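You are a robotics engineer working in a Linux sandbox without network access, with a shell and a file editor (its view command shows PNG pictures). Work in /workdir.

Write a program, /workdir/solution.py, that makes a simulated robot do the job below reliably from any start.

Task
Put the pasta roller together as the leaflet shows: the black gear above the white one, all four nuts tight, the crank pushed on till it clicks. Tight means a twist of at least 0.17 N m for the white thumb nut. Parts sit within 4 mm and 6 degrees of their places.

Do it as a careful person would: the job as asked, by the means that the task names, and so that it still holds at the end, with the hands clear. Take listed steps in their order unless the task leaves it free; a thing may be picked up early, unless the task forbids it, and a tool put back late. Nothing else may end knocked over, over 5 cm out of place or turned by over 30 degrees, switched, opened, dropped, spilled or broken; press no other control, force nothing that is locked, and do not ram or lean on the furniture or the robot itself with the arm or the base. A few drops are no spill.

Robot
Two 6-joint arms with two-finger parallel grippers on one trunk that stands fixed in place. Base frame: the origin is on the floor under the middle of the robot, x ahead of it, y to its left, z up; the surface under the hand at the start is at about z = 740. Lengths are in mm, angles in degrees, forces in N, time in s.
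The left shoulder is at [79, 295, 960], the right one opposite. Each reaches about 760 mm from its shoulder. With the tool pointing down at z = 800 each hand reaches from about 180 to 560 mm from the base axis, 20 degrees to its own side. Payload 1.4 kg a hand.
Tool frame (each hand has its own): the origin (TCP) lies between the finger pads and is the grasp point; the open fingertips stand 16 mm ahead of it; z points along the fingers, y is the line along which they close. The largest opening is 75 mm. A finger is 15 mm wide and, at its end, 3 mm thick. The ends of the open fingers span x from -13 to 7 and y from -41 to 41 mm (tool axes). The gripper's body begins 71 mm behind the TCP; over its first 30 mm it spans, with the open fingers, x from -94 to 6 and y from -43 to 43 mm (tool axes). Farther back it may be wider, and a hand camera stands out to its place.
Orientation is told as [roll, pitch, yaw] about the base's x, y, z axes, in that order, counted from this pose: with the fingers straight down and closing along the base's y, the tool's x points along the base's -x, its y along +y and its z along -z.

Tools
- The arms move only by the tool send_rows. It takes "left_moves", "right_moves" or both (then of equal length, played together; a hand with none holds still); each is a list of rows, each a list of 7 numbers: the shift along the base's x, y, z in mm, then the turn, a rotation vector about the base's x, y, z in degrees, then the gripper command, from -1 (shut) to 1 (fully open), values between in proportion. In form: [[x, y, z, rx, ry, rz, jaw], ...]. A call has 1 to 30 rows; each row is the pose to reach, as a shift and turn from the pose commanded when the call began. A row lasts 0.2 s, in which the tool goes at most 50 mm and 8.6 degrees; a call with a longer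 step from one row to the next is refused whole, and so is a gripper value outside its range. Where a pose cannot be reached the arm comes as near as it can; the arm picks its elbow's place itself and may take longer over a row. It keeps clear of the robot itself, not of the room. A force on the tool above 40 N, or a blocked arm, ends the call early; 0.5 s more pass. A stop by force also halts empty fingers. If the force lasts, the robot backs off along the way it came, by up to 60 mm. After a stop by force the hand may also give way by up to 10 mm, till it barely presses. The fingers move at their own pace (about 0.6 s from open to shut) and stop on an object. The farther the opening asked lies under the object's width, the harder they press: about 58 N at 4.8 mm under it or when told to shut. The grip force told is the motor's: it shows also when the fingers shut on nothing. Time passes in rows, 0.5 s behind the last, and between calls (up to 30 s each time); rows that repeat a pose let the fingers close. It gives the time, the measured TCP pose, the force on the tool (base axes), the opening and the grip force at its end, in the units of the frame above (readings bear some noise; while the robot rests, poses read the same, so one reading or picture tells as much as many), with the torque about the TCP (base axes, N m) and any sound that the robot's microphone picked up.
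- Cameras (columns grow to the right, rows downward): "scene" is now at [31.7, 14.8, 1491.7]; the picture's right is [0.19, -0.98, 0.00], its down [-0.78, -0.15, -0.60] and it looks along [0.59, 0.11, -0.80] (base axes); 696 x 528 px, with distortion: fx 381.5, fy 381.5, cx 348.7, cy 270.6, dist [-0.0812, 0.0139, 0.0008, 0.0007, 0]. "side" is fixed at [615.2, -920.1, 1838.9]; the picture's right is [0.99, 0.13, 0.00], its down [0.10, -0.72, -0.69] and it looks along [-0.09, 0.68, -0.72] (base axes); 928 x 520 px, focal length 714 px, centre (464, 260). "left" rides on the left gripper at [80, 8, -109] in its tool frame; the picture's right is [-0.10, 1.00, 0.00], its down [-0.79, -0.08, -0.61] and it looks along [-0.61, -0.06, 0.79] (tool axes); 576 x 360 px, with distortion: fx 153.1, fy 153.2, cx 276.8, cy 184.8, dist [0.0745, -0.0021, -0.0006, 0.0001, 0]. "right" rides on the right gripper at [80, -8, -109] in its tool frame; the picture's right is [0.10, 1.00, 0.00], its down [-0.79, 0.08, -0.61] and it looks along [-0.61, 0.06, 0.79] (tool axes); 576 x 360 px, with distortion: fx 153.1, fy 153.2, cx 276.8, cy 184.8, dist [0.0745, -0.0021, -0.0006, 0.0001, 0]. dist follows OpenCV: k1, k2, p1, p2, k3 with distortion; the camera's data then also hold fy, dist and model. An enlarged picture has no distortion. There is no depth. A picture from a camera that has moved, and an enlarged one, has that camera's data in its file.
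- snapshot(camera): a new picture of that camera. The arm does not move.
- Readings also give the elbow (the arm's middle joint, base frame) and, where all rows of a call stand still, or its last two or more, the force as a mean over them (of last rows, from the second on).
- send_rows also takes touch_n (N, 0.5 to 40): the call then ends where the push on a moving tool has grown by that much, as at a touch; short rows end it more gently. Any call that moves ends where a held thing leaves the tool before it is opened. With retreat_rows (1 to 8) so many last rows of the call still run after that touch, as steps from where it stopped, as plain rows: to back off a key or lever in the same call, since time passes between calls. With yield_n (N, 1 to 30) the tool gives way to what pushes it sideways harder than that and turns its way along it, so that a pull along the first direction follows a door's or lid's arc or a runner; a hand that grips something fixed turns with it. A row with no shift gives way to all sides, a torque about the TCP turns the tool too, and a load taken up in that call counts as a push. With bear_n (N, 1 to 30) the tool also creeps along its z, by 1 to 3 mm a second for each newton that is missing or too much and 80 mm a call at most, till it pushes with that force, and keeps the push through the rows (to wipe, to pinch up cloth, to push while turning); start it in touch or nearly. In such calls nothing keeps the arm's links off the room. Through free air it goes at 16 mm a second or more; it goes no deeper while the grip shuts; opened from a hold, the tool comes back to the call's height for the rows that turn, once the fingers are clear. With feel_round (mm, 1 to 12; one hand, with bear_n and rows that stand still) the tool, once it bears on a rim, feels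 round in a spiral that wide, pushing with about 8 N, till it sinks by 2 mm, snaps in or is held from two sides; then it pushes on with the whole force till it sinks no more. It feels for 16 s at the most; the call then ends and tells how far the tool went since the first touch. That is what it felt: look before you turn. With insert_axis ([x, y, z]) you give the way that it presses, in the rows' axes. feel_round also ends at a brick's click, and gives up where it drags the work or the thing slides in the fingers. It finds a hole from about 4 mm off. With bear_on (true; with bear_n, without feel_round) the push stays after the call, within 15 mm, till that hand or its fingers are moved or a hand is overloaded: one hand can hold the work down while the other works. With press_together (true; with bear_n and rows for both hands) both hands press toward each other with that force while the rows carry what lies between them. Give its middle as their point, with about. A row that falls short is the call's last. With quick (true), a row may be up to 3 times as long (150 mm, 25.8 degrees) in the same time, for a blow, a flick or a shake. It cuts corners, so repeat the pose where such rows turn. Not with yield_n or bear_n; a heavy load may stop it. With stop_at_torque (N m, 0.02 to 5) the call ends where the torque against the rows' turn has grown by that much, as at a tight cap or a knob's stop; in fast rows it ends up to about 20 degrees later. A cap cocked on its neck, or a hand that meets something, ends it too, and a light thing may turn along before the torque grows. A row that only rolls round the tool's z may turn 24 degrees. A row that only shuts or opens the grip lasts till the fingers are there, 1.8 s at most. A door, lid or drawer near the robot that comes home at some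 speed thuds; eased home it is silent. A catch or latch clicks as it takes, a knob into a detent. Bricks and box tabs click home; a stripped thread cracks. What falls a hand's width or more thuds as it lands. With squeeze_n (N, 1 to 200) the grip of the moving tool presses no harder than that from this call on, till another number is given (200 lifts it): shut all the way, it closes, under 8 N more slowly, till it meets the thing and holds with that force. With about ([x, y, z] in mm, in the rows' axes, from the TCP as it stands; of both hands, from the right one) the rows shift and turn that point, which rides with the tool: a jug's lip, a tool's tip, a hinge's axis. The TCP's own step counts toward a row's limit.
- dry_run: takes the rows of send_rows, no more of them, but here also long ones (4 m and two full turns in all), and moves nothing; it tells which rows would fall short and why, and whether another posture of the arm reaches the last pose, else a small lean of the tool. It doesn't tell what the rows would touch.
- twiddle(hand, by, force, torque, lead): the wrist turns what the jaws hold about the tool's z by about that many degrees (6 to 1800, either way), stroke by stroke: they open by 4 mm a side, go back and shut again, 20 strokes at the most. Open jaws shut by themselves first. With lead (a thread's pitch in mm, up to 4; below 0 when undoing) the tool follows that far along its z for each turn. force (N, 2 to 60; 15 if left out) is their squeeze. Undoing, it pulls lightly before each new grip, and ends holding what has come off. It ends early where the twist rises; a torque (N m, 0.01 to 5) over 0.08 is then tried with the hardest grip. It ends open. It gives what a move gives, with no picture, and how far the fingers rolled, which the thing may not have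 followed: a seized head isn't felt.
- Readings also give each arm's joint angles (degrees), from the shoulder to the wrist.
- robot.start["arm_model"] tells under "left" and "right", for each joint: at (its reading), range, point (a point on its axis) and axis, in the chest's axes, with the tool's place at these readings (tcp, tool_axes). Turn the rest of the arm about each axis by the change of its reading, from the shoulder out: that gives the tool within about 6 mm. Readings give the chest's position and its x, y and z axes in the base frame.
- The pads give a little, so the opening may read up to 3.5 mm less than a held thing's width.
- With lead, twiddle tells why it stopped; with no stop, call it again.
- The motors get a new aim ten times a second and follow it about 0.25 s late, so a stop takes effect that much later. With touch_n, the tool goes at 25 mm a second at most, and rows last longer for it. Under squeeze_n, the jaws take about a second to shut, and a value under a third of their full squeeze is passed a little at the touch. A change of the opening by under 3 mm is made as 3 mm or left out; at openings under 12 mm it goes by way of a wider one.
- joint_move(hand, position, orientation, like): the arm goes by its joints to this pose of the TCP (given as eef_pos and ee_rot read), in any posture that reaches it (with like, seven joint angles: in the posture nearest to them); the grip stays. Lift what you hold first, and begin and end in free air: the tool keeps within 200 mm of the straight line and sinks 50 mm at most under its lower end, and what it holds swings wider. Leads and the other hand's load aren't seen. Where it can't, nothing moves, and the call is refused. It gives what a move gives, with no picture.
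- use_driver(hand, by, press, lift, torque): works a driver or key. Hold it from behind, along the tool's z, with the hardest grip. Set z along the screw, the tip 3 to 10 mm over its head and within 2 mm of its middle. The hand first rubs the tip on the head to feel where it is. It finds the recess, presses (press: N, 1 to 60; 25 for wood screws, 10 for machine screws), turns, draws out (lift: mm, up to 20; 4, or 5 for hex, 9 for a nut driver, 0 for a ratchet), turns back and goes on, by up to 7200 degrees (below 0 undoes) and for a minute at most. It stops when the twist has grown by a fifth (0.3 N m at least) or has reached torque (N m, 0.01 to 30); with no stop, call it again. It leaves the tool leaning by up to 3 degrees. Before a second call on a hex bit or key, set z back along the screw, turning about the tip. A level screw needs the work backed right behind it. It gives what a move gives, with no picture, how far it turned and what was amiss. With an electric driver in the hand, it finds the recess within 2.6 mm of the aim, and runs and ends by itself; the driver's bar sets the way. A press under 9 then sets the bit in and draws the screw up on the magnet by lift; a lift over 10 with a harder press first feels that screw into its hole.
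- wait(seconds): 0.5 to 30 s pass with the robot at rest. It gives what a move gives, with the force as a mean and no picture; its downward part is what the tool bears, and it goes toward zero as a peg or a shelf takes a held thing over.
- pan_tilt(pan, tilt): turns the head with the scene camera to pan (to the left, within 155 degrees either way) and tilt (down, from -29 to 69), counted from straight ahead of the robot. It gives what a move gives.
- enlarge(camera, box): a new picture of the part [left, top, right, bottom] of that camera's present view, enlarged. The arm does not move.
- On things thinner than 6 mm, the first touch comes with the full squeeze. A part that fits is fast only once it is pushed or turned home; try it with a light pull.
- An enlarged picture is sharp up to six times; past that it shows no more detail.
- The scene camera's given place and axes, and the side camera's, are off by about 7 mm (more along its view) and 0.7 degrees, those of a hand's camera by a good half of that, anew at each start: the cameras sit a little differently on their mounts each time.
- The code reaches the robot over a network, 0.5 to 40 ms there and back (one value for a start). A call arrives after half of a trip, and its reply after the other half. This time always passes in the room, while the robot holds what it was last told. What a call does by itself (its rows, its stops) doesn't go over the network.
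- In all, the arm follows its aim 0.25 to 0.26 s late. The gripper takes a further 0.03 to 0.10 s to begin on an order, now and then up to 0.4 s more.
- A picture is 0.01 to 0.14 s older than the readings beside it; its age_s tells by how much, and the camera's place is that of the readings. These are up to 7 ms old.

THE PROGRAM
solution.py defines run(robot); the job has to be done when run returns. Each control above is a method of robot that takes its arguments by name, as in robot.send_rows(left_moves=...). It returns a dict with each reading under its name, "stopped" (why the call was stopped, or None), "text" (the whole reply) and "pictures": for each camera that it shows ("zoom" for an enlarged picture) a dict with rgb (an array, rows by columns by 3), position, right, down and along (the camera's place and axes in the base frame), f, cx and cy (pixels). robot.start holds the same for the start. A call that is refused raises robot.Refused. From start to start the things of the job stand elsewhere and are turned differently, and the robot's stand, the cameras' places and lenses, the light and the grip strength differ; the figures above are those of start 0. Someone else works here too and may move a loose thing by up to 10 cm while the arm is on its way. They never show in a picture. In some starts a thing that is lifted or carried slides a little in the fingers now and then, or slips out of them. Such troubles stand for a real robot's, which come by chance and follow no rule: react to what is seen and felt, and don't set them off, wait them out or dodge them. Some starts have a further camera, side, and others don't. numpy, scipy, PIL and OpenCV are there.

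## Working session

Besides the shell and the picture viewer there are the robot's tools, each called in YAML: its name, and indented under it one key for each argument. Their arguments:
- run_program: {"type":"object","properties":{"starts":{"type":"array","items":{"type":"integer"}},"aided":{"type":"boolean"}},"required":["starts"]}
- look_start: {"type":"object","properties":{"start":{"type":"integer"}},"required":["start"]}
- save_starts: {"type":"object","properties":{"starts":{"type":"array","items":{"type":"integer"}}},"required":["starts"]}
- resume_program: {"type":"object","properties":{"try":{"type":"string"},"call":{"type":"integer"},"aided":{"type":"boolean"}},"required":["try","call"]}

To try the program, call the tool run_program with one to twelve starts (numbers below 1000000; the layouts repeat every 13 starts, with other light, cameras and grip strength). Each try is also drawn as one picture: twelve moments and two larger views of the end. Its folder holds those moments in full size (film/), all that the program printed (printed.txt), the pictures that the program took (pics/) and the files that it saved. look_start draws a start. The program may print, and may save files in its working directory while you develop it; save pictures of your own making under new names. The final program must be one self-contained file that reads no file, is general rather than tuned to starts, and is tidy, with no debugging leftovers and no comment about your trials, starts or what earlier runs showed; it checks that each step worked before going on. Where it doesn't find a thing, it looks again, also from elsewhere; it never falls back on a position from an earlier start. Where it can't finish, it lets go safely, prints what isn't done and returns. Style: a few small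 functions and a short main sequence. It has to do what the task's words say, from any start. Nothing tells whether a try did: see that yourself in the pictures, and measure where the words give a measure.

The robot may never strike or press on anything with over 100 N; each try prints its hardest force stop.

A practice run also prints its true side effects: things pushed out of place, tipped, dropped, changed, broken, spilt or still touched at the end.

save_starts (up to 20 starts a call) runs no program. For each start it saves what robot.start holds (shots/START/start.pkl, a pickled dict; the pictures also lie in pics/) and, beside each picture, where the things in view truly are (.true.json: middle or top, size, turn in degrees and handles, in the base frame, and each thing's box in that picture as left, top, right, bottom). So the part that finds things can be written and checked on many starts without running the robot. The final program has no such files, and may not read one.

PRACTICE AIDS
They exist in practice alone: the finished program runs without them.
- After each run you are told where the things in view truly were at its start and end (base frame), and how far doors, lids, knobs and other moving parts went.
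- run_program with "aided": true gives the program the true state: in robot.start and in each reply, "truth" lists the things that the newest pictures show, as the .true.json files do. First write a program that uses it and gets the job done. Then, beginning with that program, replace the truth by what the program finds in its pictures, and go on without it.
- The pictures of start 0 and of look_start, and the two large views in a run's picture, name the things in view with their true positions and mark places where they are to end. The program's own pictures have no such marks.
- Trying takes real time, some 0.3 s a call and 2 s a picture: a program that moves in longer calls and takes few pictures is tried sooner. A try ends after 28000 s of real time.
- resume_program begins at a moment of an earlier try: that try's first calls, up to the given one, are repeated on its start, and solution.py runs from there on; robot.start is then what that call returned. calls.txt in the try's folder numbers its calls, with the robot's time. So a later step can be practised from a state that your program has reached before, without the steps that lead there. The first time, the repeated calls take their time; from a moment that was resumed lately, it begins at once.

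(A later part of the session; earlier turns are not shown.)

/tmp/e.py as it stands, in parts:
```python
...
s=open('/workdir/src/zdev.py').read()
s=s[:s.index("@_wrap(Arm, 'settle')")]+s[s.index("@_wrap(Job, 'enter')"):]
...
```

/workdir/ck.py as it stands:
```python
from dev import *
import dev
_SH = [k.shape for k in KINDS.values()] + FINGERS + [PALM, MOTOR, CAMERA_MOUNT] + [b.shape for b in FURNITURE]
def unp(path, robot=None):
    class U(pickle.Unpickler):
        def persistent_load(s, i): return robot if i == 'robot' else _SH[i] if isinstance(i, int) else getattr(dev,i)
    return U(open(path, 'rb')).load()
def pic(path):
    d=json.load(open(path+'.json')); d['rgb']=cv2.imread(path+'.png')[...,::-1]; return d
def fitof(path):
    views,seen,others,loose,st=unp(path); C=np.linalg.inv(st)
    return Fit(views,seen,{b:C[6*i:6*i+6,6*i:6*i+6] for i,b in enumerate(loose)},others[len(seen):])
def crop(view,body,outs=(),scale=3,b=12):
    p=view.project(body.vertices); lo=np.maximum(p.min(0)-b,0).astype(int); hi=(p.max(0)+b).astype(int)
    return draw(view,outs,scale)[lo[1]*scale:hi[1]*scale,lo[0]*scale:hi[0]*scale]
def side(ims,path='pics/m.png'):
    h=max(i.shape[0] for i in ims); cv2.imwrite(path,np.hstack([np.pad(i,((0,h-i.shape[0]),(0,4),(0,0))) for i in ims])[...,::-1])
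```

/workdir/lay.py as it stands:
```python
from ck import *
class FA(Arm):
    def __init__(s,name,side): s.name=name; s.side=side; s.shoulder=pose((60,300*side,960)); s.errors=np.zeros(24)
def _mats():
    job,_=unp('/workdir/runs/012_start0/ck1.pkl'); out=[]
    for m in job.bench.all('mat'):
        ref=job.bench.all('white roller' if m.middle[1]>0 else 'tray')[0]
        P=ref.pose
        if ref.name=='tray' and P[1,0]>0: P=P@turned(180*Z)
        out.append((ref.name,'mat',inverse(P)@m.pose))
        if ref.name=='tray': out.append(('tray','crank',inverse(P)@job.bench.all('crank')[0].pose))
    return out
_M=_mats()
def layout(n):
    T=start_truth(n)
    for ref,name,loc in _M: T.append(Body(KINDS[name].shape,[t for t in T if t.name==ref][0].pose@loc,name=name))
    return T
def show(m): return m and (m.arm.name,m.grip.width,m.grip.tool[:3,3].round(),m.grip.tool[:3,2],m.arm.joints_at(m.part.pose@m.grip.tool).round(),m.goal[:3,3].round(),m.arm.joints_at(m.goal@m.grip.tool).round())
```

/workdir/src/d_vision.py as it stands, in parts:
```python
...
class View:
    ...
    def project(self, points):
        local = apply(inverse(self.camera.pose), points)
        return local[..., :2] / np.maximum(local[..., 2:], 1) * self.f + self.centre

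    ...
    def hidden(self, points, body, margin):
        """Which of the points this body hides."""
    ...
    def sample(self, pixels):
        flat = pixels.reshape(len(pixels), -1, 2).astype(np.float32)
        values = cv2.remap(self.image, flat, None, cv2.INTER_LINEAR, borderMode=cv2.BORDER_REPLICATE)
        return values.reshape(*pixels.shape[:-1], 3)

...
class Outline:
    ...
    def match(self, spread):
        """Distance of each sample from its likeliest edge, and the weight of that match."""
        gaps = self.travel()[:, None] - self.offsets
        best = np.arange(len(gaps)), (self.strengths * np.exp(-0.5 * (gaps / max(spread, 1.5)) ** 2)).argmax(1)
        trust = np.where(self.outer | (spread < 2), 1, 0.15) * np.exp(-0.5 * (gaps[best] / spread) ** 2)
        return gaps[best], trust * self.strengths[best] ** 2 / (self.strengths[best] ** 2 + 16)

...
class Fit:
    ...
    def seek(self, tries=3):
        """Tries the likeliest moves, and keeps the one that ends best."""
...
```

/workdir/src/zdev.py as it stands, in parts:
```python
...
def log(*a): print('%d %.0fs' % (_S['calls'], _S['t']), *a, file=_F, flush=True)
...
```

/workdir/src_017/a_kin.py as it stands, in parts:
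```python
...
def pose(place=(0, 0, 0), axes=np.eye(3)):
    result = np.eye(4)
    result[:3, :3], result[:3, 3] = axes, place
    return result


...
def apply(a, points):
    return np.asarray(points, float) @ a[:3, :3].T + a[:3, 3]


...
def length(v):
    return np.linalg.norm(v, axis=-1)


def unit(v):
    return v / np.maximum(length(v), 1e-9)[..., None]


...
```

```bash
cd /workdir && cat src/d_vision.py src/zdev.py; cat ed.py build.py
```

```text
# ---------------------------------------------------------------- fitting shapes to pictures

def camera_pose(picture):
    u, _, v = np.linalg.svd(np.c_[picture["right"], picture["down"], picture["along"]])
    return pose(picture["position"], u @ v)


class View:
    """A picture, and the body that is its camera."""

    def __init__(self, picture, camera):
        self.camera, self.f, self.centre = camera, picture["f"], np.array([picture["cx"], picture["cy"]])
        self.image = cv2.GaussianBlur(np.asarray(picture["rgb"], np.float32), (0, 0), 0.8)
        self.size, self.told = np.array(self.image.shape[1::-1]), camera_pose(picture)

    def project(self, points):
        local = apply(inverse(self.camera.pose), points)
        return local[..., :2] / np.maximum(local[..., 2:], 1) * self.f + self.centre

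    def enlarged(self, robot, points, border):
        """A new, enlarged view of these points."""
        pixels = np.clip(self.project(points), self.centre - 0.9 * self.f, self.centre + 0.9 * self.f)
        middle, half = (pixels.min(0) + pixels.max(0)) / 2, ((np.ptp(pixels, axis=0) / 2 + border) / self.size).max() * self.size
        box = np.clip([middle - half, middle + half], 0, self.size)
        reply = robot.enlarge(camera=self.camera.name, box=box.astype(int).ravel().tolist())
        return View(reply["pictures"]["zoom"], self.camera)

    def scale(self, point):
        """Pixels to a mm."""
        return self.f / length(point - self.camera.pose[:3, 3])

    def shows(self, points):
        pixels = self.project(points)
        return ((pixels > 4) & (pixels < self.size - 5)).all(-1)

    def hidden(self, points, body, margin):
        """Which of the points this body hides."""
        box, pixels = self.project(body.vertices), self.project(points)
        near = np.flatnonzero(((pixels > box.min(0) - 10) & (pixels < box.max(0) + 10)).all(1))
        result = np.zeros(len(points), bool)
        if len(near):
            eye = apply(inverse(body.pose), self.camera.pose[:3, 3])
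            sight = apply(inverse(body.pose), points[near]) - eye
            result[near] = body.shape.cast(eye, unit(sight), margin)[0] < length(sight) - 3 * max(margin, 0)
        return result

    def sample(self, pixels):
        flat = pixels.reshape(len(pixels), -1, 2).astype(np.float32)
        values = cv2.remap(self.image, flat, None, cv2.INTER_LINEAR, borderMode=cv2.BORDER_REPLICATE)
        return values.reshape(*pixels.shape[:-1], 3)

    @lru_cache(maxsize=6)
    def edge_maps(self, slack):
        """For eight directions, how surely an edge across that direction lies within so many pixels."""
        image = cv2.GaussianBlur(self.image, (0, 0), 0.9)
        gx, gy = cv2.Sobel(image, -1, 1, 0, scale=0.125), cv2.Sobel(image, -1, 0, 1, scale=0.125)
        xx, xy, yy = (gx * gx).sum(2), (gx * gy).sum(2), (gy * gy).sum(2)
        disc = cv2.getStructuringElement(cv2.MORPH_ELLIPSE, (2 * int(0.6 * slack) + 1,) * 2)
        maps = [np.maximum((xx - yy) * cos + 2 * xy * sin, 0) / (xx + yy + 16)
                for cos, sin, _ in spokes(Z, 8).astype(np.float32)]
        return np.array([cv2.GaussianBlur(cv2.dilate(m ** 2, disc), (0, 0), max(1.2, 0.6 * slack)) for m in maps])


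class Outline:
    """The edges of one body that show in one view, and the edges found near them in the picture."""

    def __init__(self, view, body, others=()):
        self.view, self.body = view, body
        eye = apply(inverse(body.pose), view.camera.pose[:3, 3])
        points, directions = body.shape.edges(eye)
        world = apply(body.pose, points)
        sideways = np.cross(unit(points - eye), directions)
        index = np.flatnonzero(view.shows(world) & (length(sideways) > 0.25))
        for other in dict.fromkeys([body, *others]):
            index = index[~view.hidden(world[index], other, 0.5 if other.shape in FINGERS and other != body else -0.1)]
        sight = points[index] - eye
        beside = unit(sideways[index]) * np.maximum(0.3, 1.2 * length(sight) / view.f)[:, None]
        (near, face), (far, other_face) = (body.shape.cast(eye, unit(sight + way * beside)) for way in SIGNS)
        hole = body.shape.samples[index, 7] > 0
        crease = hole | (((face * other_face).sum(1) < 0.75) & (np.minimum(near, far) < np.inf))
        self.outer = (np.isinf(near + far) | hole)[crease]
        self.index = index[crease]
        self.points, self.directions = points[self.index], directions[self.index]

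    def pixels(self, ahead=0.0):
        return self.view.project(apply(self.body.pose, self.points + ahead * self.directions))

    def aim(self):
        """Notes where each sample lies in the picture, and which way its edge runs."""
        self.origins = self.pixels()
        self.tangents = unit(self.pixels(0.1) - self.origins)
        self.normals = self.tangents[:, ::-1] * [1, -1]
        self.bins = np.round(np.arctan2(self.normals[:, 1], self.normals[:, 0]) / np.pi * 8).astype(int) % 8
        return self

    def search(self, reach):
        """Lists the picture's edges across each sample, up to reach pixels away."""
        self.aim()
        steps = np.arange(-int(reach) - 2, int(reach) + 3)
        grid = (self.origins[:, None, None] + steps[:, None, None] * self.normals[:, None, None]
                + np.array([-3, -1.5, 0, 1.5, 3])[:, None] * self.tangents[:, None, None])
        profile = self.view.sample(grid).mean(2)
        slope = length(profile[:, 2:] - profile[:, :-2]) / 2
        before, here, after = slope[:, :-2], slope[:, 1:-1], slope[:, 2:]
        peak = (here > before) & (here >= after) & (here > 2.0)
        self.offsets = steps[2:-2] + peak * 0.5 * (before - after) / np.minimum(before + after - 2 * here, -1e-6)
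        self.strengths = peak * here

    def travel(self):
        """How far each sample has moved across its edge since it was noted."""
        return ((self.pixels() - self.origins) * self.normals).sum(1)

    def match(self, spread):
        """Distance of each sample from its likeliest edge, and the weight of that match."""
        gaps = self.travel()[:, None] - self.offsets
        best = np.arange(len(gaps)), (self.strengths * np.exp(-0.5 * (gaps / max(spread, 1.5)) ** 2)).argmax(1)
        trust = np.where(self.outer | (spread < 2), 1, 0.15) * np.exp(-0.5 * (gaps[best] / spread) ** 2)
        return gaps[best], trust * self.strengths[best] ** 2 / (self.strengths[best] ** 2 + 16)

    def gradients(self):
        """The samples in the room, and the change of each gap as its sample moves."""
        world, camera = apply(self.body.pose, self.points), self.view.camera.pose
        local = apply(inverse(camera), world)
        inward = -(self.normals * local[:, :2]).sum(1) / local[:, 2]
        return world, np.c_[self.normals, inward] * (self.view.f / local[:, 2:]) @ camera[:3, :3].T

    def jacobian(self, bodies):
        """The change of each gap as each of these bodies is nudged."""
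        world, gradient = self.gradients()
        blocks = []
        for body in bodies:
            axes = (self.body.rides_on(body) - self.view.camera.rides_on(body)) * body.pose[:3, :3]
            blocks += [gradient @ axes, np.radians(np.cross(world - body.pose[:3, 3], gradient)) @ axes]
        return np.hstack(blocks)


def leeway(spreads, body=None, pivot=None):
    """The covariance of a body's pose that may shift and turn so much: by its own axes, or by those of a pivot."""
    to_body = pose() if body is None else inverse(body.pose) @ pivot
    carry = block_diag(to_body[:3, :3], to_body[:3, :3])
    carry[:3, 3:] = np.radians(np.cross(to_body[:3, 3], to_body[:3, :3], axis=0))
    return carry @ np.diag(np.square(spreads)) @ carry.T


def lying(body, shift, spin, rise=0.05):
    """The leeway of a body that lies on something level."""
    return leeway([shift, shift, rise, 0.02, 0.02, spin], body, pose(body.middle))


class Fit:
    """Moves the loose bodies, each within its leeway, till the seen bodies match the views."""

    def __init__(self, views, seen, loose, others=()):
        self.views, self.seen, self.others = views, seen, [*seen, *others]
        self.loose, self.priors = list(loose), [body.local for body in loose]
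        self.stiffness = block_diag(*[np.linalg.inv(spread) for spread in loose.values()])
        self.trace()

    def trace(self):
        outlines = [Outline(view, body, self.others) for view in self.views for body in self.seen
                    if view.shows(apply(body.pose, body.shape.skin)).any()]
        self.outlines = [outline for outline in outlines if len(outline.points) > 3]

    def step(self, matches, noise):
        drift = np.concatenate([difference(prior, body.local) for prior, body in zip(self.priors, self.loose)])
        self.hessian, slope = self.stiffness, self.stiffness @ drift
        for outline, gaps, weights in matches:
            jacobian = outline.jacobian(self.loose)
            weighted = jacobian.T * weights / noise ** 2
            self.hessian, slope = self.hessian + weighted @ jacobian, slope + weighted @ gaps
        for body, change in zip(self.loose, np.linalg.solve(self.hessian, -slope).reshape(-1, 6)):
            body.local = nudged(body.local, change)

    def refine(self, spreads=(5, 3, 1.8, 1.0)):
        for spread in spreads:
            for outline in self.outlines:
                outline.search(2.5 * spread + 2)
            for _ in range(3):
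                self.step([(o, *o.match(spread)) for o in self.outlines], 1.5 * spread)
        return self

    def score(self, body=None):
        """The share of the edge samples that lie on an edge of the picture."""
        weights = np.concatenate([np.zeros(5)] + [o.match(1.0)[1] for o in self.outlines if body in (None, o.body)])
        return weights.mean()

    def likely_moves(self, count):
        """Shifts and turns in the picture that lay the outlines on its edges, told as each sample's travel."""
        origins, normals, bins = (np.concatenate([getattr(o.aim(), name) for o in self.outlines])
                                  for name in ("origins", "normals", "bins"))
        view, swirl = self.views[0], (origins - origins.mean(0))[:, ::-1] * [1, -1]
        swirl /= length(swirl).mean()
        moves = np.c_[(swirl * normals).sum(1), normals[:, ::-1]]
        gains = np.linalg.pinv(moves) @ np.vstack([outline.jacobian(self.loose) for outline in self.outlines])
        twist, *shifts = 2.5 * np.sqrt(np.diag(gains @ np.linalg.inv(self.stiffness) @ gains.T))
        reach = int(np.clip(max(shifts), 8, 110))
        slack = max(2, reach // 25)
        maps = np.pad(view.edge_maps(slack), ((0, 0), (reach, reach), (reach, reach)), constant_values=0.1)
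        twists = np.linspace(-twist, twist, 2 * int(min(twist / slack / 1.5, 4)) + 3)
        votes, some = np.zeros((len(twists), 2 * reach + 1, 2 * reach + 1), np.float32), slice(0, None, len(bins) // 300 + 1)
        for twist, tally in zip(twists, votes):
            for (u, v), k in zip(np.clip(origins + twist * swirl, 0, view.size - 1)[some].round().astype(int), bins[some]):
                tally += maps[k, v:v + 2 * reach + 1, u:u + 2 * reach + 1]
        return [moves @ [twists[k], v - reach, u - reach] for k, v, u in peaks(votes, (3, 7, 7), count)]

    def seek(self, tries=3):
        """Tries the likeliest moves, and keeps the one that ends best."""
        begin, results = [body.local for body in self.loose], []
        for travel in self.likely_moves(tries) if self.outlines else ():
            self.restore(begin)
            wanted = np.split(travel, np.cumsum([len(outline.aim().points) for outline in self.outlines]))
            for _ in range(2):
                self.step([(o, o.travel() - way, np.ones(len(way))) for o, way in zip(self.outlines, wanted)], 30)
            results.append((self.refine((3.5, 2, 1.2)).score(), [body.local for body in self.loose]))
        self.restore(max(results, key=lambda result: result[0], default=(0, begin))[1])
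        self.trace()
        return self.refine((2, 1))

    def restore(self, poses):
        for body, at in zip(self.loose, poses):
            body.local = at


def peaks(votes, apart, count):
    """Where the votes are highest, best first."""
    places = np.argwhere((votes >= maximum_filter(votes, apart)) & (votes > 0.75 * votes.max()))
    return places[np.argsort(-votes[tuple(places.T)])[:count]]


def guesses(view, centre, reach, shape, stances, count):
    """The poses, each a stance moved to within reach of the centre, at which a shape best meets the view's edges."""
    step = max(1.2, length(shape.half) / 16)
    size, corner = int(2 * reach / step), centre - reach * (X + Y)
    maps = view.edge_maps(step * view.scale(centre))
    lens = np.c_[view.f * X, view.f * Y, [*view.centre, 1]] @ inverse(view.camera.pose)[:3]
    votes = np.zeros((len(stances), size, size), np.float32)
    for stance, tally in zip(stances, votes):
        outline = Outline(view, Body(shape, pose(centre) @ stance)).aim()
        weights = np.cumsum(1 + 2.0 * outline.outer)
        for k in np.searchsorted(weights, np.linspace(0, weights[-1], 60)) if len(weights) else ():
            grid_to_picture = lens @ np.c_[[step, 0, 0, 0], [0, step, 0, 0], [*corner + apply(stance, outline.points[k]), 1]]
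            tally += cv2.warpPerspective(maps[outline.bins[k]], grid_to_picture, (size, size),
                                         flags=cv2.INTER_NEAREST | cv2.WARP_INVERSE_MAP)
    return [pose(corner + step * (i * X + j * Y)) @ stances[k] for k, j, i in peaks(votes, (3, 9, 9), count)]


# ================================================================ dev harness
import pickle as _pk, json as _js, os as _os, time as _tm, traceback as _tb, re as _re
np.set_printoptions(precision=2, suppress=True, linewidth=220)
_F = open('log.txt', 'w'); _S = dict(calls=0, t=0, n=0, truth=None)
_os.makedirs('v', exist_ok=True)
def log(*a): print('%d %.0fs' % (_S['calls'], _S['t']), *a, file=_F, flush=True)
class _Robot:
    def __init__(s, r): s._r = r; s.start = r.start; s.Refused = r.Refused
    def __getattr__(s, n):
        f = getattr(s._r, n)
        def g(**k):
            try: r = f(**k)
            except s._r.Refused as e:
                log('REFUSED', n, str(e)[:300]); raise
            _S['calls'] += 1; _S['t'] = r.get('time_s', _S['t'])
            if r.get('truth'): _S['truth'] = r['truth']
            extra = [l for l in r['text'].split('\n') if l.strip() and not _re.match(r'(left|right)(_| joints allow)|time_s|chest|head pan|stops so far', l)]
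            if extra and n not in ('enlarge', 'snapshot'): log('TEXT', n, ' | '.join(extra)[:400])
            return r
        return g
_SH = [k.shape for k in KINDS.values()] + FINGERS + [PALM, MOTOR, CAMERA_MOUNT] + [b.shape for b in FURNITURE]
class _P(_pk.Pickler):
    def persistent_id(s, o):
        if isinstance(o, _Robot): return 'robot'
        if isinstance(o, Shape) and o in _SH: return _SH.index(o)
        if isinstance(o, type) and globals().get(o.__name__) is o and o.__name__ in ('Job', 'Arm', 'Bench', 'Body', 'View', 'Grip', 'Move', 'Shape', 'Berth', 'Seat'): return o.__name__
def _load(path, robot):
    class U(_pk.Unpickler):
        def persistent_load(s, i): return robot if i == 'robot' else _SH[i] if isinstance(i, int) else globals()[i]
    return U(open(path, 'rb')).load()
def _wrap(cls, name):
    def deco(f):
        old = getattr(cls, name) if cls else globals()[name]
        new = lambda *a, **k: f(old, *a, **k)
        setattr(cls, name, new) if cls else globals().__setitem__(name, new)
    return deco
def _draw(fit):
    v = fit.views[0]
    if not hasattr(v, '_im'):
        _S['n'] += 1; v._n = _S['calls']; v._im = v.image.astype(np.uint8)
    for o in fit.outlines:
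        for p, k in zip(o.pixels(), o.match(1.0)[1]):
            cv2.circle(v._im, tuple(np.round(p * 16).astype(int)), 6, (0, 255, 0) if k > 0.4 else (255, 0, 255), -1, cv2.LINE_AA, 4)
    cv2.imwrite('v/%d.jpg' % v._n, v._im[..., ::-1])
@_wrap(Fit, 'seek')
def _(old, s, *a):
    cam = s.views[0].camera.name
    if cam != 'scene' and _CFG.get('fits'):
        _P(open('v/%d_%s.pkl' % (_S['calls'], s.seen[0].name.split(' ')[-1]), 'wb')).dump((s.views, s.seen, s.others, s.loose, s.stiffness))
    t = _tm.process_time(); r = old(s, *a)
    if cam != 'scene':
        _draw(s); log('  fit', cam, s.seen[0].name, 'f%.0f score %.2f/%.2f' % (s.views[0].f, s.score(s.seen[0]), s.score()), *[difference(p, b.local) for p, b in zip(s.priors, s.loose)], 'cpu %.1f' % (_tm.process_time() - t))
    return r
@_wrap(Arm, 'play')
def _(old, s, stops, *a, **k):
    q0 = s.q; r = old(s, stops, *a, **k); T = s.tool_at(stops[-1])
    log('  go', s.name[0], len(stops), T[:3, 3].round(0), 'err', (s.tool.pose - T)[:3, 3].round(1), 'dq', s.q - stops[-1], 'sd', s.sides.round(0), 'w', s.width, 'F', np.round(s.reply[s.name + '_contact_force']), 'M', s.reply[s.name + '_moment'][2])
    _MOV.append((s.name, q0, np.array(stops), s.q, s.sides, s.aim, s.held and s.held.name, k.get('push', a[0] if a else None), s.read, np.r_[s.reply[s.name + '_contact_force'], s.reply[s.name + '_moment']]))
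    return r
@_wrap(Job, 'tighten')
def _(old, s, b):
    if 'nuts' not in _CFG or [x.place for x in SEATS].index(b.seat.place) % 4 == _S['start'] % 4: old(s, b)
@_wrap(Bench, 'candidate')
def _(old, s, *a):
    r = old(s, *a); r[1].sc = r[0]; return r
def park(job):
    job.withdraw()
    job.robot.wait(seconds=2); job.bench.area(job.frame.middle, 150)
@_wrap(Arm, 'grip')
def _(old, s, w, **k):
    old(s, w, **k); log('  grip', s.name[0], round(w, 1), s.width, s.reply[s.name + '_finger_force'])
@_wrap(Job, 'take')
def _(old, s, m):
    part = m.part
    log(' plan', part.name, part.middle.round(0), m and (m.arm.name, m.grip.width, m.grip.tool[:3, 3], m.grip.tool[:3, 2], 'q', m.arm.joints_at(part.pose @ m.grip.tool).round(), 'to', m.goal[:3, 3].round(0), m.arm.joints_at(m.goal @ m.grip.tool).round()), 'cost %.0f' % m.cost, 'cpu %.0f' % _tm.process_time())
    old(s, m)
@_wrap(Bench, 'find')
def _(old, s, name, *a, **k):
    r = old(s, name, *a, **k); log(' found', name, *[np.r_[b.middle, turn_of(b.pose), 100 * b.sc].round(0) for b in r]); return r
@_wrap(Setback, '__init__')
def _(old, s, *a):
    log('SETBACK', *a); Exception.__init__(s, *a)
_MOV = []
def steps(job):
    return [partial(job.persist, job.get_bearings), partial(job.persist, job.fetch_frame), *[partial(job.assemble, seat) for seat in SEATS], partial(park, job)]
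def run(robot):
    global _CFG
    _CFG = _js.loads(_CONFIG); robot = _Robot(robot); first = 0
    start = _re.search(r'start(\d+)', _os.getcwd()).group(1)
    _S['start'] = int(start)
    if 'from' in _CFG:
        run_no, first = _CFG['from'].get(start) if isinstance(_CFG['from'], dict) else _CFG['from']
        job, _S['calls'] = _load('/workdir/runs/%03d_start%s/ck%d.pkl' % (run_no, start, first), robot)
    else:
        job = Job(robot)
    try:
        for k in _CFG.get('steps', {}).get(start) or range(first, min(len(steps(job)), _CFG.get('to', 99))):
            log('STEP', k)
            try:
                globals()[k](job) if isinstance(k, str) else steps(job)[k]()
            except Setback:
                if not _CFG.get('skip'): raise
                for a in job.arms: job.clear_hand(a)
            if not isinstance(k, str):
                _P(open('ck%d.pkl' % (k + 1), 'wb')).dump((job, _S['calls'])); log('CK', k + 1)
    except Exception:
        log(_tb.format_exc()); print(_tb.format_exc()[-300:])
    finally:
        _pk.dump(_MOV, open('mov.pkl', 'wb'))
@_wrap(Job, 'insert')
def _(old, s, b):
    _S['b'] = b; old(s, b)
def _gap(s, w='GAP'):
    b = _S.get('b')
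    if b and (s is None or s.held is b.part):
        log('    ' + w, b.gap() + (w != 'GAP') * b.seat.depth * Z, turn_of(b.part.pose @ inverse(b.goal.pose)) @ b.outward(np.eye(3)))
@_wrap(Arm, 'play')
def _(old, s, *a, **k):
    old(s, *a, **k); _gap(s)
@_wrap(Job, 'look')
def _(old, s, arm, *a, **k):
    r = old(s, arm, *a, **k); _gap(arm); return r
def sub(f,*pairs):
    p='/workdir/src/'+f; s=open(p).read()
    for a,b in zip(pairs[::2],pairs[1::2]):
        assert s.count(a)==1,(f,s.count(a),a)
        s=s.replace(a,b)
    open(p,'w').write(s)
def fn(f,name,new):
    """replace a def (function or method) by name"""
    import re
    p='/workdir/src/'+f; s=open(p).read()
    m=list(re.finditer(r'^( *)def '+name+r'\(',s,re.M)); assert len(m)==1,(name,len(m)); m=m[0]
    n=len(m.group(1)); e=re.compile(r'\n\n+ {0,%d}\S'%n).search(s,m.end()); end=e.start() if e else len(s.rstrip('\n'))
    open(p,'w').write(s[:m.start()]+new.strip('\n')+s[end:] if new else s[:m.start()].rstrip('\n')+s[end:])
import sys,glob,os
src=''.join(open(f).read() for f in sorted(glob.glob('/workdir/src/[a-y]_*.py')))
if len(sys.argv)>1:
    src+='\n_CONFIG=%r\n'%sys.argv[1]+open('/workdir/src/zdev.py').read()
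    if os.path.exists('/workdir/src/zexp.py'): src+=open('/workdir/src/zexp.py').read()
compile(src,'s','exec'); open('/workdir/solution.py','w').write(src); print(src.count('\n'),'lines')
```

```bash
cd /workdir && cat src/a_kin.py src/b_shape.py src/c_parts.py
```

```text
"""Puts the pasta roller together, in the order of the leaflet.

The head's camera finds the parts by their edges. The hands' cameras measure where each hand truly is and how
a part sits in it. Lengths are in mm and angles in degrees; a pose is a 4 x 4 matrix.
"""
from collections import namedtuple
from contextlib import suppress
from functools import lru_cache, partial
from itertools import combinations, product

import cv2
import numpy as np
from scipy.linalg import block_diag
from scipy.ndimage import maximum_filter
from scipy.spatial import ConvexHull
from scipy.spatial.transform import Rotation

X, Y, Z = np.eye(3)
SIGNS = (-1, 1)
TABLE_Z = 740


class Setback(Exception):
    """A step did not work, and may be tried again."""


# ---------------------------------------------------------------- poses

def turn(vector):
    return cv2.Rodrigues(np.radians(np.asarray(vector, float)))[0]


def turn_of(matrix):
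    return Rotation.from_matrix(matrix[:3, :3]).as_rotvec(degrees=True)


def pose(place=(0, 0, 0), axes=np.eye(3)):
    result = np.eye(4)
    result[:3, :3], result[:3, 3] = axes, place
    return result


def turned(vector):
    return pose(axes=turn(vector))


def inverse(a):
    return pose(-a[:3, :3].T @ a[:3, 3], a[:3, :3].T)


def apply(a, points):
    return np.asarray(points, float) @ a[:3, :3].T + a[:3, 3]


def difference(a, b):
    """Shift and turn that lead from pose a to pose b, in the axes of a."""
    step = inverse(a) @ b
    return np.r_[step[:3, 3], turn_of(step)]


def nudged(a, step):
    return a @ pose(step[:3], turn(step[3:]))


def length(v):
    return np.linalg.norm(v, axis=-1)


def unit(v):
    return v / np.maximum(length(v), 1e-9)[..., None]


def stride(a, b):
    """How far two poses are apart, where a degree counts as 5.8 mm."""
    step = difference(a, b)
    return max(length(step[:3]), 5.8 * length(step[3:]))


def between(a, b, step):
    """Poses on the straight way from a to b, without a."""
    count = int(stride(a, b) / step) + 1
    return [nudged(a, difference(a, b) * k / count) for k in range(1, count + 1)]


# ---------------------------------------------------------------- an arm's kinematics, from its shoulder

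DOWN = np.diag([-1.0, 1.0, -1.0])
UPPER_ARM, FOREARM, WRIST, HAND = 264.0, np.array([245.0, 0, 60]), 74.0, np.array([44.0, 0, 166.3])
JOINT_RANGE = np.array([[-100, -60, 25.3, -87, -87, -117], [100, 117, 174, 87, 87, 117]])


def joints_for(tools):
    """Joint angles that give these tool poses, or come as near as the arm is long."""
    axes = tools[..., :3, :3] @ DOWN
    x, y, z = np.moveaxis(tools[..., :3, 3] - tools[..., :3, :3] @ HAND, -1, 0)
    swing = np.arctan2(y, x)
    cos, sin = np.cos(swing)[..., None], np.sin(swing)[..., None]
    outward, sideways = cos * axes[..., 0, :] + sin * axes[..., 1, :], cos * axes[..., 1, :] - sin * axes[..., 0, :]
    pitch = np.arctan2(outward[..., 2], axes[..., 2, 2])
    out, up, fore = np.hypot(x, y) - 20 + WRIST * np.sin(pitch), z + WRIST * np.cos(pitch), length(FOREARM)
    cosine = np.clip((out ** 2 + up ** 2 - UPPER_ARM ** 2 - fore ** 2) / (2 * UPPER_ARM * fore), -1, 0.98)
    bend = np.arccos(cosine)
    shoulder = np.arctan2(out, up) - np.arctan2(fore * np.sin(bend), UPPER_ARM + fore * cosine)
    elbow = bend + np.arctan2(FOREARM[2], FOREARM[0])
    lean, roll = -np.arcsin(np.clip(sideways[..., 2], -1, 1)), np.arctan2(sideways[..., 0], sideways[..., 1])
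    return np.degrees(np.stack([swing, shoulder, elbow, pitch - shoulder - elbow + np.pi, lean, roll], -1))


def chain(q):
    """The tool's pose, and a point and the direction of each joint's axis."""
    links = [(0 * Z, Z, q[0]), (20 * X, Y, q[1]), (UPPER_ARM * Z, Y, q[2] - 90),
             (FOREARM, Y, q[3] - 90), (-WRIST * Z, X, q[4]), (0 * Z, Z, q[5])]
    at, points, axes = np.eye(4), [], []
    for offset, axis, angle in links:
        at = at @ pose(offset, turn(axis * angle))
        points.append(at[:3, 3])
        axes.append(at[:3, :3] @ axis)
    return at @ pose(DOWN @ HAND, DOWN), np.array(points), np.array(axes)


def raised(q, rise):
    """Joint angles with the hand so much higher, drawn in and tilted as far as the arm needs that."""
    tool, outward = chain(q)[0], turn(q[0] * Z) @ X
    tries = joints_for(np.array([pose(max(rise, 0) * Z - back * outward) @ tool for back in range(0, 150, 3)]))
    return np.clip(tries[(tries[:, 2] > min(q[2], 40) - 0.1).argmax()], *JOINT_RANGE)


# ---------------------------------------------------------------- shapes and bodies

def spokes(axis, count):
    angles = np.linspace(0, 2 * np.pi, count, endpoint=False)[:, None]
    return np.cos(angles) * np.roll(axis, 1) + np.sin(angles) * np.roll(axis, 2)


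class Shape:
    """A union of convex solids, with points sampled along its edges."""

    def __init__(self, step):
        self.step, self.solids, self.corners = step, [], []
        self.samples = []  # rows: point, direction, radius (on the axis of something round), 1 on a hole's rim

    def line(self, a, b, radius=0.0):
        a, b = np.asarray(a, float), np.asarray(b, float)
        count = int(length(b - a) / self.step + 0.44)
        for share in (np.arange(count) + 0.5) / max(count, 1):
            for way in SIGNS if radius else (1,):
                self.samples.append([*(a + share * (b - a)), *(way * unit(b - a)), radius, 0])

    def ring(self, centre, axis, radius, hole=False):
        for spoke in spokes(axis, max(12, int(6.3 * radius / self.step))):
            self.samples.append([*(centre + radius * spoke), *np.cross(axis, spoke), 0, hole])

    def hull(self, points):
        self.corners.append(np.asarray(points, float))
        self.solids.append(np.unique(ConvexHull(points).equations.round(5), axis=0))

    def loft(self, near, far, rims=(0, 1)):
        """The solid between two outlines."""
        outlines = np.array([near, far], float)
        self.hull(np.vstack(outlines))
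        for k in range(len(near)):
            self.line(*outlines[:, k])
            for rim in rims:
                self.line(outlines[rim, k - 1], outlines[rim, k])

    def box(self, xs, ys, zs):
        self.loft(*[[(xs[i], ys[j], z) for i, j in ((0, 0), (0, 1), (1, 1), (1, 0))] for z in zs])
        return self

    def soft_box(self, xs, ys, zs, radius):
        """A box with rounded edges."""
        core = np.array(list(product(*[(min(span) + radius, max(span) - radius) for span in (xs, ys, zs)])))
        bulges = unit(np.array([v for v in product((-1.0, 0, 1), repeat=3) if 0 < np.abs(v).sum() < 3]))
        self.hull((core[:, None] + radius * bulges).reshape(-1, 3))
        for a, b in combinations(core, 2):
            if np.count_nonzero(a - b) == 1:
                self.line(a, b, radius)
        return self

    def rod(self, centre, axis, ends, radius, outlined=True):
        a, b = (np.asarray(centre, float) + end * axis for end in ends)
        rim = radius * spokes(axis, 20 if radius > 6.3 else 12)
        self.hull(np.r_[a + rim, b + rim])
        if outlined:
            self.line(a, b, radius)
            self.ring(a, axis, radius)
            self.ring(b, axis, radius)
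        return self

    def finish(self):
        self.planes, self.vertices = np.vstack(self.solids), np.vstack(self.corners)
        self.firsts = np.cumsum([0] + [len(solid) for solid in self.solids[:-1]])
        self.samples = np.array(self.samples).reshape(-1, 8)
        self.half = np.ptp(self.vertices, axis=0) / 2
        self.middle = self.vertices.min(0) + self.half
        skin = np.vstack([self.vertices] + [self.edges(np.array(eye))[0] for eye in product((-1e6, 1e3, 1e6), repeat=3)])
        self.skin = skin[np.unique(skin // 3, axis=0, return_index=True)[1]]
        return self

    def edges(self, eye):
        """Edge points and their directions, as seen from this eye."""
        points, directions, radii = self.samples[:, :3], self.samples[:, 3:6], self.samples[:, 6:7]
        across = eye - points
        across -= directions * (across * directions).sum(1, keepdims=True)
        sine = np.clip(radii / np.maximum(length(across), 1e-6)[:, None], 0, 1)
        across = unit(across)
        return points + radii * (sine * across + np.sqrt(1 - sine ** 2) * np.cross(directions, across)), directions

    def distance(self, points):
        """At least how far points lie outside the shape; below 0 inside."""
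        result = (np.abs(points - self.middle) - self.half).max(1)
        near = result < 60
        heights = points[near] @ self.planes[:, :3].T + self.planes[:, 3]
        result[near] = np.maximum.reduceat(heights, self.firsts, axis=1).min(1)
        return result

    def cast(self, eye, rays, margin=0.0):
        """How far each ray goes till it meets the shape (grown by the margin), and the normal there."""
        reach, normals = np.full(len(rays), np.inf), np.zeros((len(rays), 3))
        for solid in self.solids:
            slope = solid[:, :3] @ rays.T
            slope[np.abs(slope) < 1e-9] = 1e-9
            crossing = (margin - solid[:, :3] @ eye - solid[:, 3])[:, None] / slope
            entering = np.where(slope < 0, crossing, 0)
            enter = entering.max(0)
            hit = np.flatnonzero((enter < np.where(slope > 0, crossing, np.inf).min(0)) & (enter < reach))
            reach[hit], normals[hit] = enter[hit], solid[entering[:, hit].argmax(0), :3]
        return reach, normals


class Body:
    """A shape at a pose, which is counted from its carrier if it has one."""

    def __init__(self, shape, at, carrier=None, name=""):
        self.shape, self.local, self.carrier, self.name = shape, at, carrier, name

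    @property
    def pose(self):
        return self.local if self.carrier is None else self.carrier.pose @ self.local

    @property
    def middle(self):
        return apply(self.pose, self.shape.middle)

    @property
    def vertices(self):
        return apply(self.pose, self.shape.vertices)

    def put_on(self, carrier):
        at = self.pose
        self.carrier, self.local = carrier, at if carrier is None else inverse(carrier.pose) @ at

    def rides_on(self, other):
        return self is other or (self.carrier is not None and self.carrier.rides_on(other))


def clearance(bodies, others):
    """About how near the bodies come to the others, up to 20 mm; below 0 where they overlap."""
    least = 20
    for pair in product(bodies, others):
        for a, b in (pair, pair[::-1]):
            to_a = inverse(a.pose) @ b.pose
            if (np.abs(apply(to_a, b.shape.middle) - a.shape.middle)
                    - a.shape.half - np.abs(to_a[:3, :3]) @ b.shape.half).max() > least:
                break
            least = min(least, a.shape.distance(apply(to_a, b.shape.skin)).min())
    return least


# ---------------------------------------------------------------- the parts and the hand
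# Each part has x along the rollers, toward the crank, and z up, as it sits in the finished machine.

def frame_shape():
    s = Shape(3).soft_box((-99.6, 99.6), (-92.7, 92.7), (4.2, 13.6), 2.8)
    s.hull(list(product((-80, 80), (-75, 75), (0, 5))))
    for a in SIGNS:
        s.box((a * 72.05, a * 87.9), (-10.6, 10.6), (13.6, 46.1))
        s.box((a * 55.8, a * 58.6), (-26.7, 26.7), (13.6, 17.9))
        s.box((-55.8, 55.8), (a * 23.9, a * 26.7), (13.6, 17.9))
    for a, b in product(SIGNS, SIGNS):
        post = ((10.6, 13.6), (45.8, 13.6), (35.9, 115), (12.2, 115), (10.6, 111.2))
        s.loft(*[[(a * x, b * y, z) for y, z in post] for x in (72.05, 87.9)])
        s.rod((a * 80, b * 25, 0), Z, (115, 137), 2.85)
        for xs in ((54.2, 57.1), (61.8, 64.7)):
            s.box(a * np.array(xs), (b * 31.3, b * 88.7), (13.6, 22.1))
        for ys in ((31.3, 34.2), (85.8, 88.7)):
            s.box((a * 57.1, a * 61.8), b * np.array(ys), (13.6, 22.1))
    return s.finish()


def tray_shape():
    s = Shape(2)
    rim = [[np.sign(spoke) * (49.85, 17.8, 0) + radius * spoke + 20 * Z for radius in (2.7, 5.35)]
           for spoke in spokes(Z, 12) @ turn(15 * Z)]
    for before, after in zip(rim, rim[1:] + rim[:1]):
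        s.hull([corner - drop * Z for corner in before + after for drop in (0, 20)])
        for a, b in zip(before, after):
            s.line(a, b)
    s.hull(list(product((-52, 52), (-20, 20), (0, 3))))
    return s.finish()


def table_shape():
    s = Shape(2.5).box((-61, 61), (-25, 25), (56.2, 74))
    for a in SIGNS:
        s.box((a * 58.1, a * 61), (-25, 25), (0, 56.2))
    return s.finish()


def block_shape():
    s = Shape(1.5).box((-11.6, 11.6), (-6.3, 6.3), (0, 21))
    for b in SIGNS:
        s.box((-8.6, 8.6), (b * 6.3, b * 10.05), (0, 34))
        for a in SIGNS:
            s.box((a * 8.6, a * 11.6), (b * 6.3, b * 14), (0, 34))
    return s.finish()


def roller_shape(shaft_end):
    s = Shape(2).rod(0 * X, X, (-66.9, 66.9), 16).rod(0 * X, X, (-95.3, shaft_end), 6)
    return s.rod(0 * X, X, (-104, -95.3), 17, outlined=False).finish()


def bridge_shape():
    s = Shape(1.5).box((-8.85, 8.85), (-36.9, 36.9), (0.1, 10))
    for b in SIGNS:
        s.ring(np.array([0, b * 25.05, 10]), Z, 3.75, hole=True)
    return s.finish()


def nut_shape():
    s = Shape(0.8).rod(0 * Z, Z, (5.3, 16), 11.65).rod(0 * Z, Z, (0, 5.3), 7, outlined=False)
    for z in (0, 16):
        s.ring(z * Z, Z, 3.18, hole=True)
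    return s.finish()


def crank_shape():
    """The bore opens at the origin, and the arm points along y."""
    s = Shape(1.5).rod(0 * X, X, (0, 24.7), 10.95).box((17.1, 23.9), (0, 66.6), (-5.6, 5.6))
    s.ring(0 * X, X, 6.2, hole=True)
    s.rod(60.7 * Y, X, (26, 72), 11, outlined=False)
    s.line((32, 60.7, 0), (68, 60.7, 0), 11)
    s.ring(np.array([72, 60.7, 0]), X, 9.5)
    return s.finish()


def finger_shape(side):
    """In the tool's axes, with the pad at y = 0. A cut gives z, the two edges' x and the two faces' y."""
    cuts = [(16, 7, -3, 0, 2.9), (13.5, 7, -6, -0.2, 3.5), (-11.3, 7.4, -28, 0.8, 7.8), (-48, 7.6, -61.4, 3.1, 23),
            (-52, 7.6, -94, 3.3, 24), (-68, 7.6, -94, 3.3, 24)]
    cuts = [[(x, side * y, z) for x, y in ((a, inner), (a, outer), (b, outer), (b, inner))]
            for z, a, b, inner, outer in cuts]
    s = Shape(2)
    for k in range(3):
        s.loft(cuts[k], cuts[k + 1], rims=() if k else (0,))
    s.hull(np.vstack(cuts[3:]))
    return s.finish()


FINGERS = [finger_shape(side) for side in SIGNS]
PALM = Shape(6).box((-94, 7), (-45, 45), (-92, -66)).finish()
MOTOR = Shape(12).rod(-44 * X, Z, (-260, -92), 42).finish()
CAMERA_MOUNT = Shape(6).box((-15, 85), (-14, 14), (-140, -118)).box((72, 114), (-24, 24), (-148, -104)).finish()
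FURNITURE = [Body(Shape(400).box((150, 950), (-550, 750), (-300, 0)).finish(), pose(TABLE_Z * Z)),
             Body(Shape(20).box((-100, 178), (-450, 450), (0, 138)).finish(), pose(TABLE_Z * Z))]


def hand_bodies(tool, opening):
    """Fingers, palm, wrist and camera mount, riding on the tool."""
    fingers = [Body(shape, pose(side * opening / 2 * Y), tool) for shape, side in zip(FINGERS, SIGNS)]
    return fingers + [Body(shape, pose(), tool) for shape in (PALM, MOTOR, CAMERA_MOUNT)]


# rests: the ways it can lie (a turn from upright), each with the turn about the vertical after which it looks the same
# twins: the turns that leave it as good as before
# pinches: where it can be held (middle, closing axis, width), the first ones being those to fit it by
Kind = namedtuple("Kind", "shape count rests twins pinches weight", defaults=((), (), 0))
UPRIGHT, HALF_TURNS = (0, 0, 0), [0 * Z, 180 * Z]
ROLLS = [angle * X for angle in range(-60, 61, 20)]
KINDS = {
    "frame": Kind(frame_shape(), 1, {UPRIGHT: 180}, [0 * Z], [((a * 80, -27, 66), X, 16) for a in SIGNS]),
    "mat": Kind(Shape(5).soft_box((-150, 150), (-135, 135), (0, 8), 3.8).finish(), 2, {UPRIGHT: 180}),
    "feed table": Kind(table_shape(), 2, {UPRIGHT: 180, (90, 0, 0): 360}, HALF_TURNS,
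                       [((x, 0, 66), Y, 50) for x in (0, -25, 25)] + [((a * 59.5, 0, 25), X, 3) for a in SIGNS], 0.8),
    "black roller": Kind(roller_shape(111.5), 1, {UPRIGHT: 360}, ROLLS, [((x, 0, 0), Y, 32) for x in (0, -15, 15)], 3.5),
    "white roller": Kind(roller_shape(93.8), 1, {UPRIGHT: 360}, ROLLS, [((x, 0, 0), Y, 32) for x in (0, -15, 15)], 3.5),
    "tray": Kind(tray_shape(), 1, {UPRIGHT: 180}, HALF_TURNS,
                 [((x, 0, 15), Y, 46) for x in (0, -20, 20, -35, 35)] + [((a * 54, 0, 15), X, 2) for a in SIGNS]),
    "crank": Kind(crank_shape(), 1, {UPRIGHT: 360, (180, 0, 0): 360}, [angle * X for angle in range(0, 360, 30)],
                  [((20.5, y, 0), X, 7) for y in (24, 32)], 0.5),
    "bridge": Kind(bridge_shape(), 2, {UPRIGHT: 180, (0, 90, 0): 180}, HALF_TURNS,
                   [((0, y, 6), X, 18) for y in (0, -13, 13, -20, 20, -27, 27)] + [((0, 0, 5), Z, 10)], 0.5),
    "block": Kind(block_shape(), 4, {UPRIGHT: 180, (90, 0, 0): 360, (0, 90, 0): 360, (180, 0, 0): 180}, HALF_TURNS,
                  [((0, 0, 22), X, 23), ((0, 0, 22), Y, 28)], 0.9),
    "nut": Kind(nut_shape(), 4, {UPRIGHT: 1, (180, 0, 0): 1, (90, 0, 0): 360}, [a * Z for a in range(0, 360, 30)],
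                [((0, 0, 11), spoke, 23.5) for spoke in spokes(Z, 12)[:6]]),
}
```

```bash
cd /workdir && cat t_conf.py; cat mock.py | head -120; cat sm lg
```

```text
from ck import *
import re
for d in sorted(glob.glob('runs/018_start*'))[int(sys.argv[1])::2]:
    out=[]
    for l in open(d+'/log.txt'):
        m=re.match(r'(\d+) .*CONFIRM (.*) ([\d.]+) (\d+) \[',l)
        if m and m[2]!='crank':
            f=fitof(d+'/v/%s_%s.pkl'%(m[1],m[2].split()[-1])); p=f.seen[0]; v=f.views[0]; m0=p.middle; f.seek()
            ins=apply(p.pose,np.vstack([(c+c.mean(0))/2 for c in p.shape.corners])); r,g,_=v.sample(v.project(ins)).T
            out.append('%s %.1f %d'%(m[2][:2],length(np.cross(unit(m0-v.camera.pose[:3,3]),p.middle-m0)),100*np.mean(r>2*g)))
    print(d[-2:],' | '.join(out))
"""python mock.py LAYOUT [fail-rate]: runs the tidy program against an ideal robot, without vision."""
from lay import *
import dev,random,copy
n=int(sys.argv[1]); rate=float(sys.argv[2]) if len(sys.argv)>2 else 0; random.seed(n)
class R:
    class Refused(Exception): pass
    def __init__(s):
        s.start=pickle.load(open(f'shots/{n}/start.pkl','rb')); s.T={h:rd(s.start,h) for h in ('left','right')}; s.w={'left':75,'right':75}; s.t=0; s.n=0; s.k=0; s.pics=0
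    def r(s,dt,stopped=None,text='',m=0):
        s.t+=dt; s.n+=1; d=dict(stopped=stopped,text=text,pictures={'scene':s.start['pictures']['scene'],'zoom':s.start['pictures']['left']})
        for h,T in s.T.items():
            d.update({h+'_eef_pos':T[:3,3].tolist(),h+'_ee_rot':Rotation.from_matrix(T[:3,:3]@DOWN).as_euler('xyz',degrees=True).tolist(),h+'_grip_width':s.w[h],h+'_moment':[0,0,m],h+'_contact_force':[0,0,0]})
        return d
    def send_rows(s,**k):
        h='left' if 'left_moves' in k else 'right'; rows=np.array(k[h+'_moves']); assert len(rows)<=30 and abs(rows[:,6]).max()<=1
        P=[pose()]+[pose(r[:3],turn(r[3:6])) for r in rows]; f=3 if k.get('quick') else 1
        for a,b in zip(P,P[1:]): d=difference(a,b); assert length(d[:3])<=50*f and length(d[3:])<=8.6*f,d
        s.T[h]=pose(s.T[h][:3,3]+rows[-1,:3],P[-1][:3,:3]@s.T[h][:3,:3]); w=(rows[-1,6]+1)*37.5
        s.w[h]=w if w>0.01 else s.want
        s.k+='stop_at_torque' in k
        if 'stop_at_torque' in k and s.k%11==0: return s.r(3,'torque')
        return s.r(.2*len(rows)+.5,'random' if random.random()<rate else None,'heard: snap\n' if random.random()<.3 else '',0.5*(s.k%11==0 and s.k>0))
    def wait(s,seconds): return s.r(seconds)
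    def joint_move(s,**k): return s.r(.7)
    def pan_tilt(s,**k): return s.r(1)
    def snapshot(s,**k): return s.r(0)
    def enlarge(s,**k): s.pics+=1; return s.r(0)
r=R(); dev.log=lambda *a:0
dev.STIFFNESS*=1e4; dev.TRAIL*=1e-3; dev.PLAY*=0
def init(s,views,seen,loose,others=()):
    assert all(isinstance(v,View) for v in views); s.loose=list(loose); s.priors=[b.local for b in loose]; s.hessian=block_diag(*[np.linalg.inv(x) for x in loose.values()])+np.eye(6*len(loose)); s.outlines=[]
Fit.__init__=init; Fit.seek=lambda s,*a:s; Fit.refine=lambda s,*a:s; Fit.score=lambda s,*a:0.1 if random.random()<rate else .9
Bench.survey=lambda s:s.things.extend(layout(n))
Bench.review=lambda s,*a:None
_t=Job.take
def take(s,m): r.want=m.grip.width; _t(s,m)
Job.take=take
_i=Setback.__init__
Setback.__init__=lambda s,*a:(print('  SB',*a) if a[0]!='torque' else 0) or None
if hasattr(dev,'run'): dev.run(r)
else:
    job=Job(r)
    for k,st in enumerate(steps(job)): t=time.time(); st(); print(k,r.n,'%.0fs cpu %.0f;'%(r.t,time.time()-t),end=' ')
print('calls',r.n,'pics',r.pics,'time %.0f'%r.t)
#!/bin/bash
# sm run [starts]: summary of setbacks
r=$(printf %03d $1); shift
for d in ${@:-$(ls -d runs/${r}_* | sed 's/.*start//' | sort -n)}; do echo "== $d"; grep -E "STEP|SETBACK|TWIST|heard|REFUSED|Error" runs/${r}_start$d/log.txt | sed -e 's/ TEXT [a-z_]* / /' -e 's/| stops so far.*//' -e 's/; the commanded.*//' | awk '/STEP/{s=$4; t=$1; next} {printf "[%s@%s] %s\n", s, t, substr($0,1,110)}'; done
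#!/bin/bash
# lg run start from to [grep -v pattern]
f=runs/$(printf %03d $1)_start$2/log.txt
awk -v a=$3 -v b=$4 '$1+0>=a && $1+0<=b' $f | sed -e 's/array//g' -e 's/ sd \[[^]]*\]//' -e 's/ cpu [0-9.]*//' -e 's/  */ /g' -e 's/\[ /[/g' -e 's/\. / /g' -e 's/\.\]/]/g' -e 's/[(),]//g' -e 's/ \]/]/g' | grep -v -E "${5:-zzzz}" | sed -E "s/ dq \[[^]]*\]/${DQ:-}/" | cut -c1-${W:-170}
```

```bash
cd /workdir && cat > t_conf.py <<'E'
from ck import *
import re
for d in sorted(glob.glob('runs/018_start*'))[int(sys.argv[1])::2]:
    out=[]
    for l in open(d+'/log.txt'):
        m=re.match(r'(\d+) .*CONFIRM (.*) ([\d.]+) (\d+) \[',l)
        if m and m[2]!='crank':
            f=fitof(d+'/v/%s_%s.pkl'%(m[1],m[2].split()[-1])); p=f.seen[0]; v=f.views[0]; m0=p.middle; f.seek()
            ins=apply(p.pose,np.vstack([(c+c.mean(0))/2 for c in p.shape.corners]))
            for o in f.others:
                if o is not p: ins=ins[~v.hidden(ins,o,0)]
            r,g,_=v.sample(v.project(ins)).T if len(ins) else (np.zeros(1),)*3
            out.append('%s %.1f %d/%d'%(m[2][:2],length(np.cross(unit(m0-v.camera.pose[:3,3]),p.middle-m0)),100*np.mean(r>2*g),len(ins)))
    print(d[-2:],' | '.join(out))
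E
python t_conf.py 0 & python t_conf.py 1; wait
```

```text
13 tr 0.9 4/66 | bl 4.4 80/21 | bl 2.5 100/4 | wh 0.5 0/104 | bl 0.1 7/26 | bl 1.1 11/42 | bl 1.0 0/104 | br 0.1 0/6 | nu 0.6 0/59 | nu 0.3 0/68 | nu 0.2 0/69 | nu 0.2 0/68 | nu 0.1 0/68
17 tr 0.8 2/67 | fe 1.7 4/24 | bl 0.3 6/30 | bl 4.3 80/20 | wh 0.7 0/104 | bl 0.3 14/49 | bl 0.2 13/44 | bl 2.2 0/104 | br 0.4 0/8 | br 0.4 0/8 | nu 0.6 0/71 | nu 0.0 0/69 | nu 0.5 0/68 | nu 0.5 0/66 | nu 0.2 0/69
19 tr 1.0 3/66 | fe 0.3 16/24 | bl 0.6 5/34 | bl 2.7 100/4 | wh 0.1 0/104 | bl 0.3 4/48 | bl 0.2 6/44 | bl 2.4 0/104 | br 1.1 0/8 | br 0.6 0/8 | nu 0.3 0/68 | nu 0.8 0/58 | nu 0.3 0/69 | nu 0.5 0/68 | nu 0.2 0/69
22 tr 0.7 6/72 | fe 0.2 12/24 | bl 0.3 5/34 | bl 4.2 0/0 | wh 1.0 0/104 | bl 0.1 8/24 | bl 1.0 0/36 | bl 0.2 0/104 | br 0.5 0/8 | br 0.1 0/8 | nu 0.4 0/69 | nu 0.3 0/68 | nu 0.4 0/63 | nu 0.5 0/68 | nu 0.3 0/66
14 fe 0.9 16/24 | bl 0.3 37/16 | bl 0.4 25/16 | wh 0.6 0/104 | bl 0.3 4/49 | bl 0.4 26/42 | bl 0.7 0/104 | br 0.2 0/8 | nu 0.1 0/63 | nu 0.2 0/69 | nu 0.2 0/69 | nu 0.4 0/67 | nu 0.3 0/68
18 fe 0.3 12/24 | bl 0.4 37/16 | bl 0.4 12/16 | wh 0.6 0/104 | bl 1.0 5/38 | bl 1.4 5/38 | bl 0.5 0/104 | br 0.6 0/8 | br 0.2 0/8 | nu 0.4 0/68 | nu 0.4 0/72 | nu 0.5 0/68 | nu 0.4 0/68 | nu 0.3 0/68
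21 tr 0.5 1/76 | fe 0.1 16/24 | bl 3.9 0/0 | bl 4.1 80/20 | wh 1.2 0/104 | bl 1.2 0/36 | bl 1.0 10/40 | bl 0.5 0/104 | br 0.8 0/8 | br 0.1 0/8 | nu 0.4 0/68 | nu 0.3 0/68 | nu 0.5 0/69 | nu 0.5 0/68 | nu 0.1 0/68
23 tr 0.9 8/68 | fe 0.2 16/24 | bl 0.2 5/34 | bl 0.9 31/16 | wh 0.2 0/104 | bl 0.1 6/48 | bl 1.3 10/40 | bl 2.5 0/96 | br 0.4 0/8 | br 0.5 0/8 | nu 0.3 0/68 | nu 0.4 0/61 | nu 0.1 0/69 | nu 0.4 0/68 | nu 0.3 0/68
```

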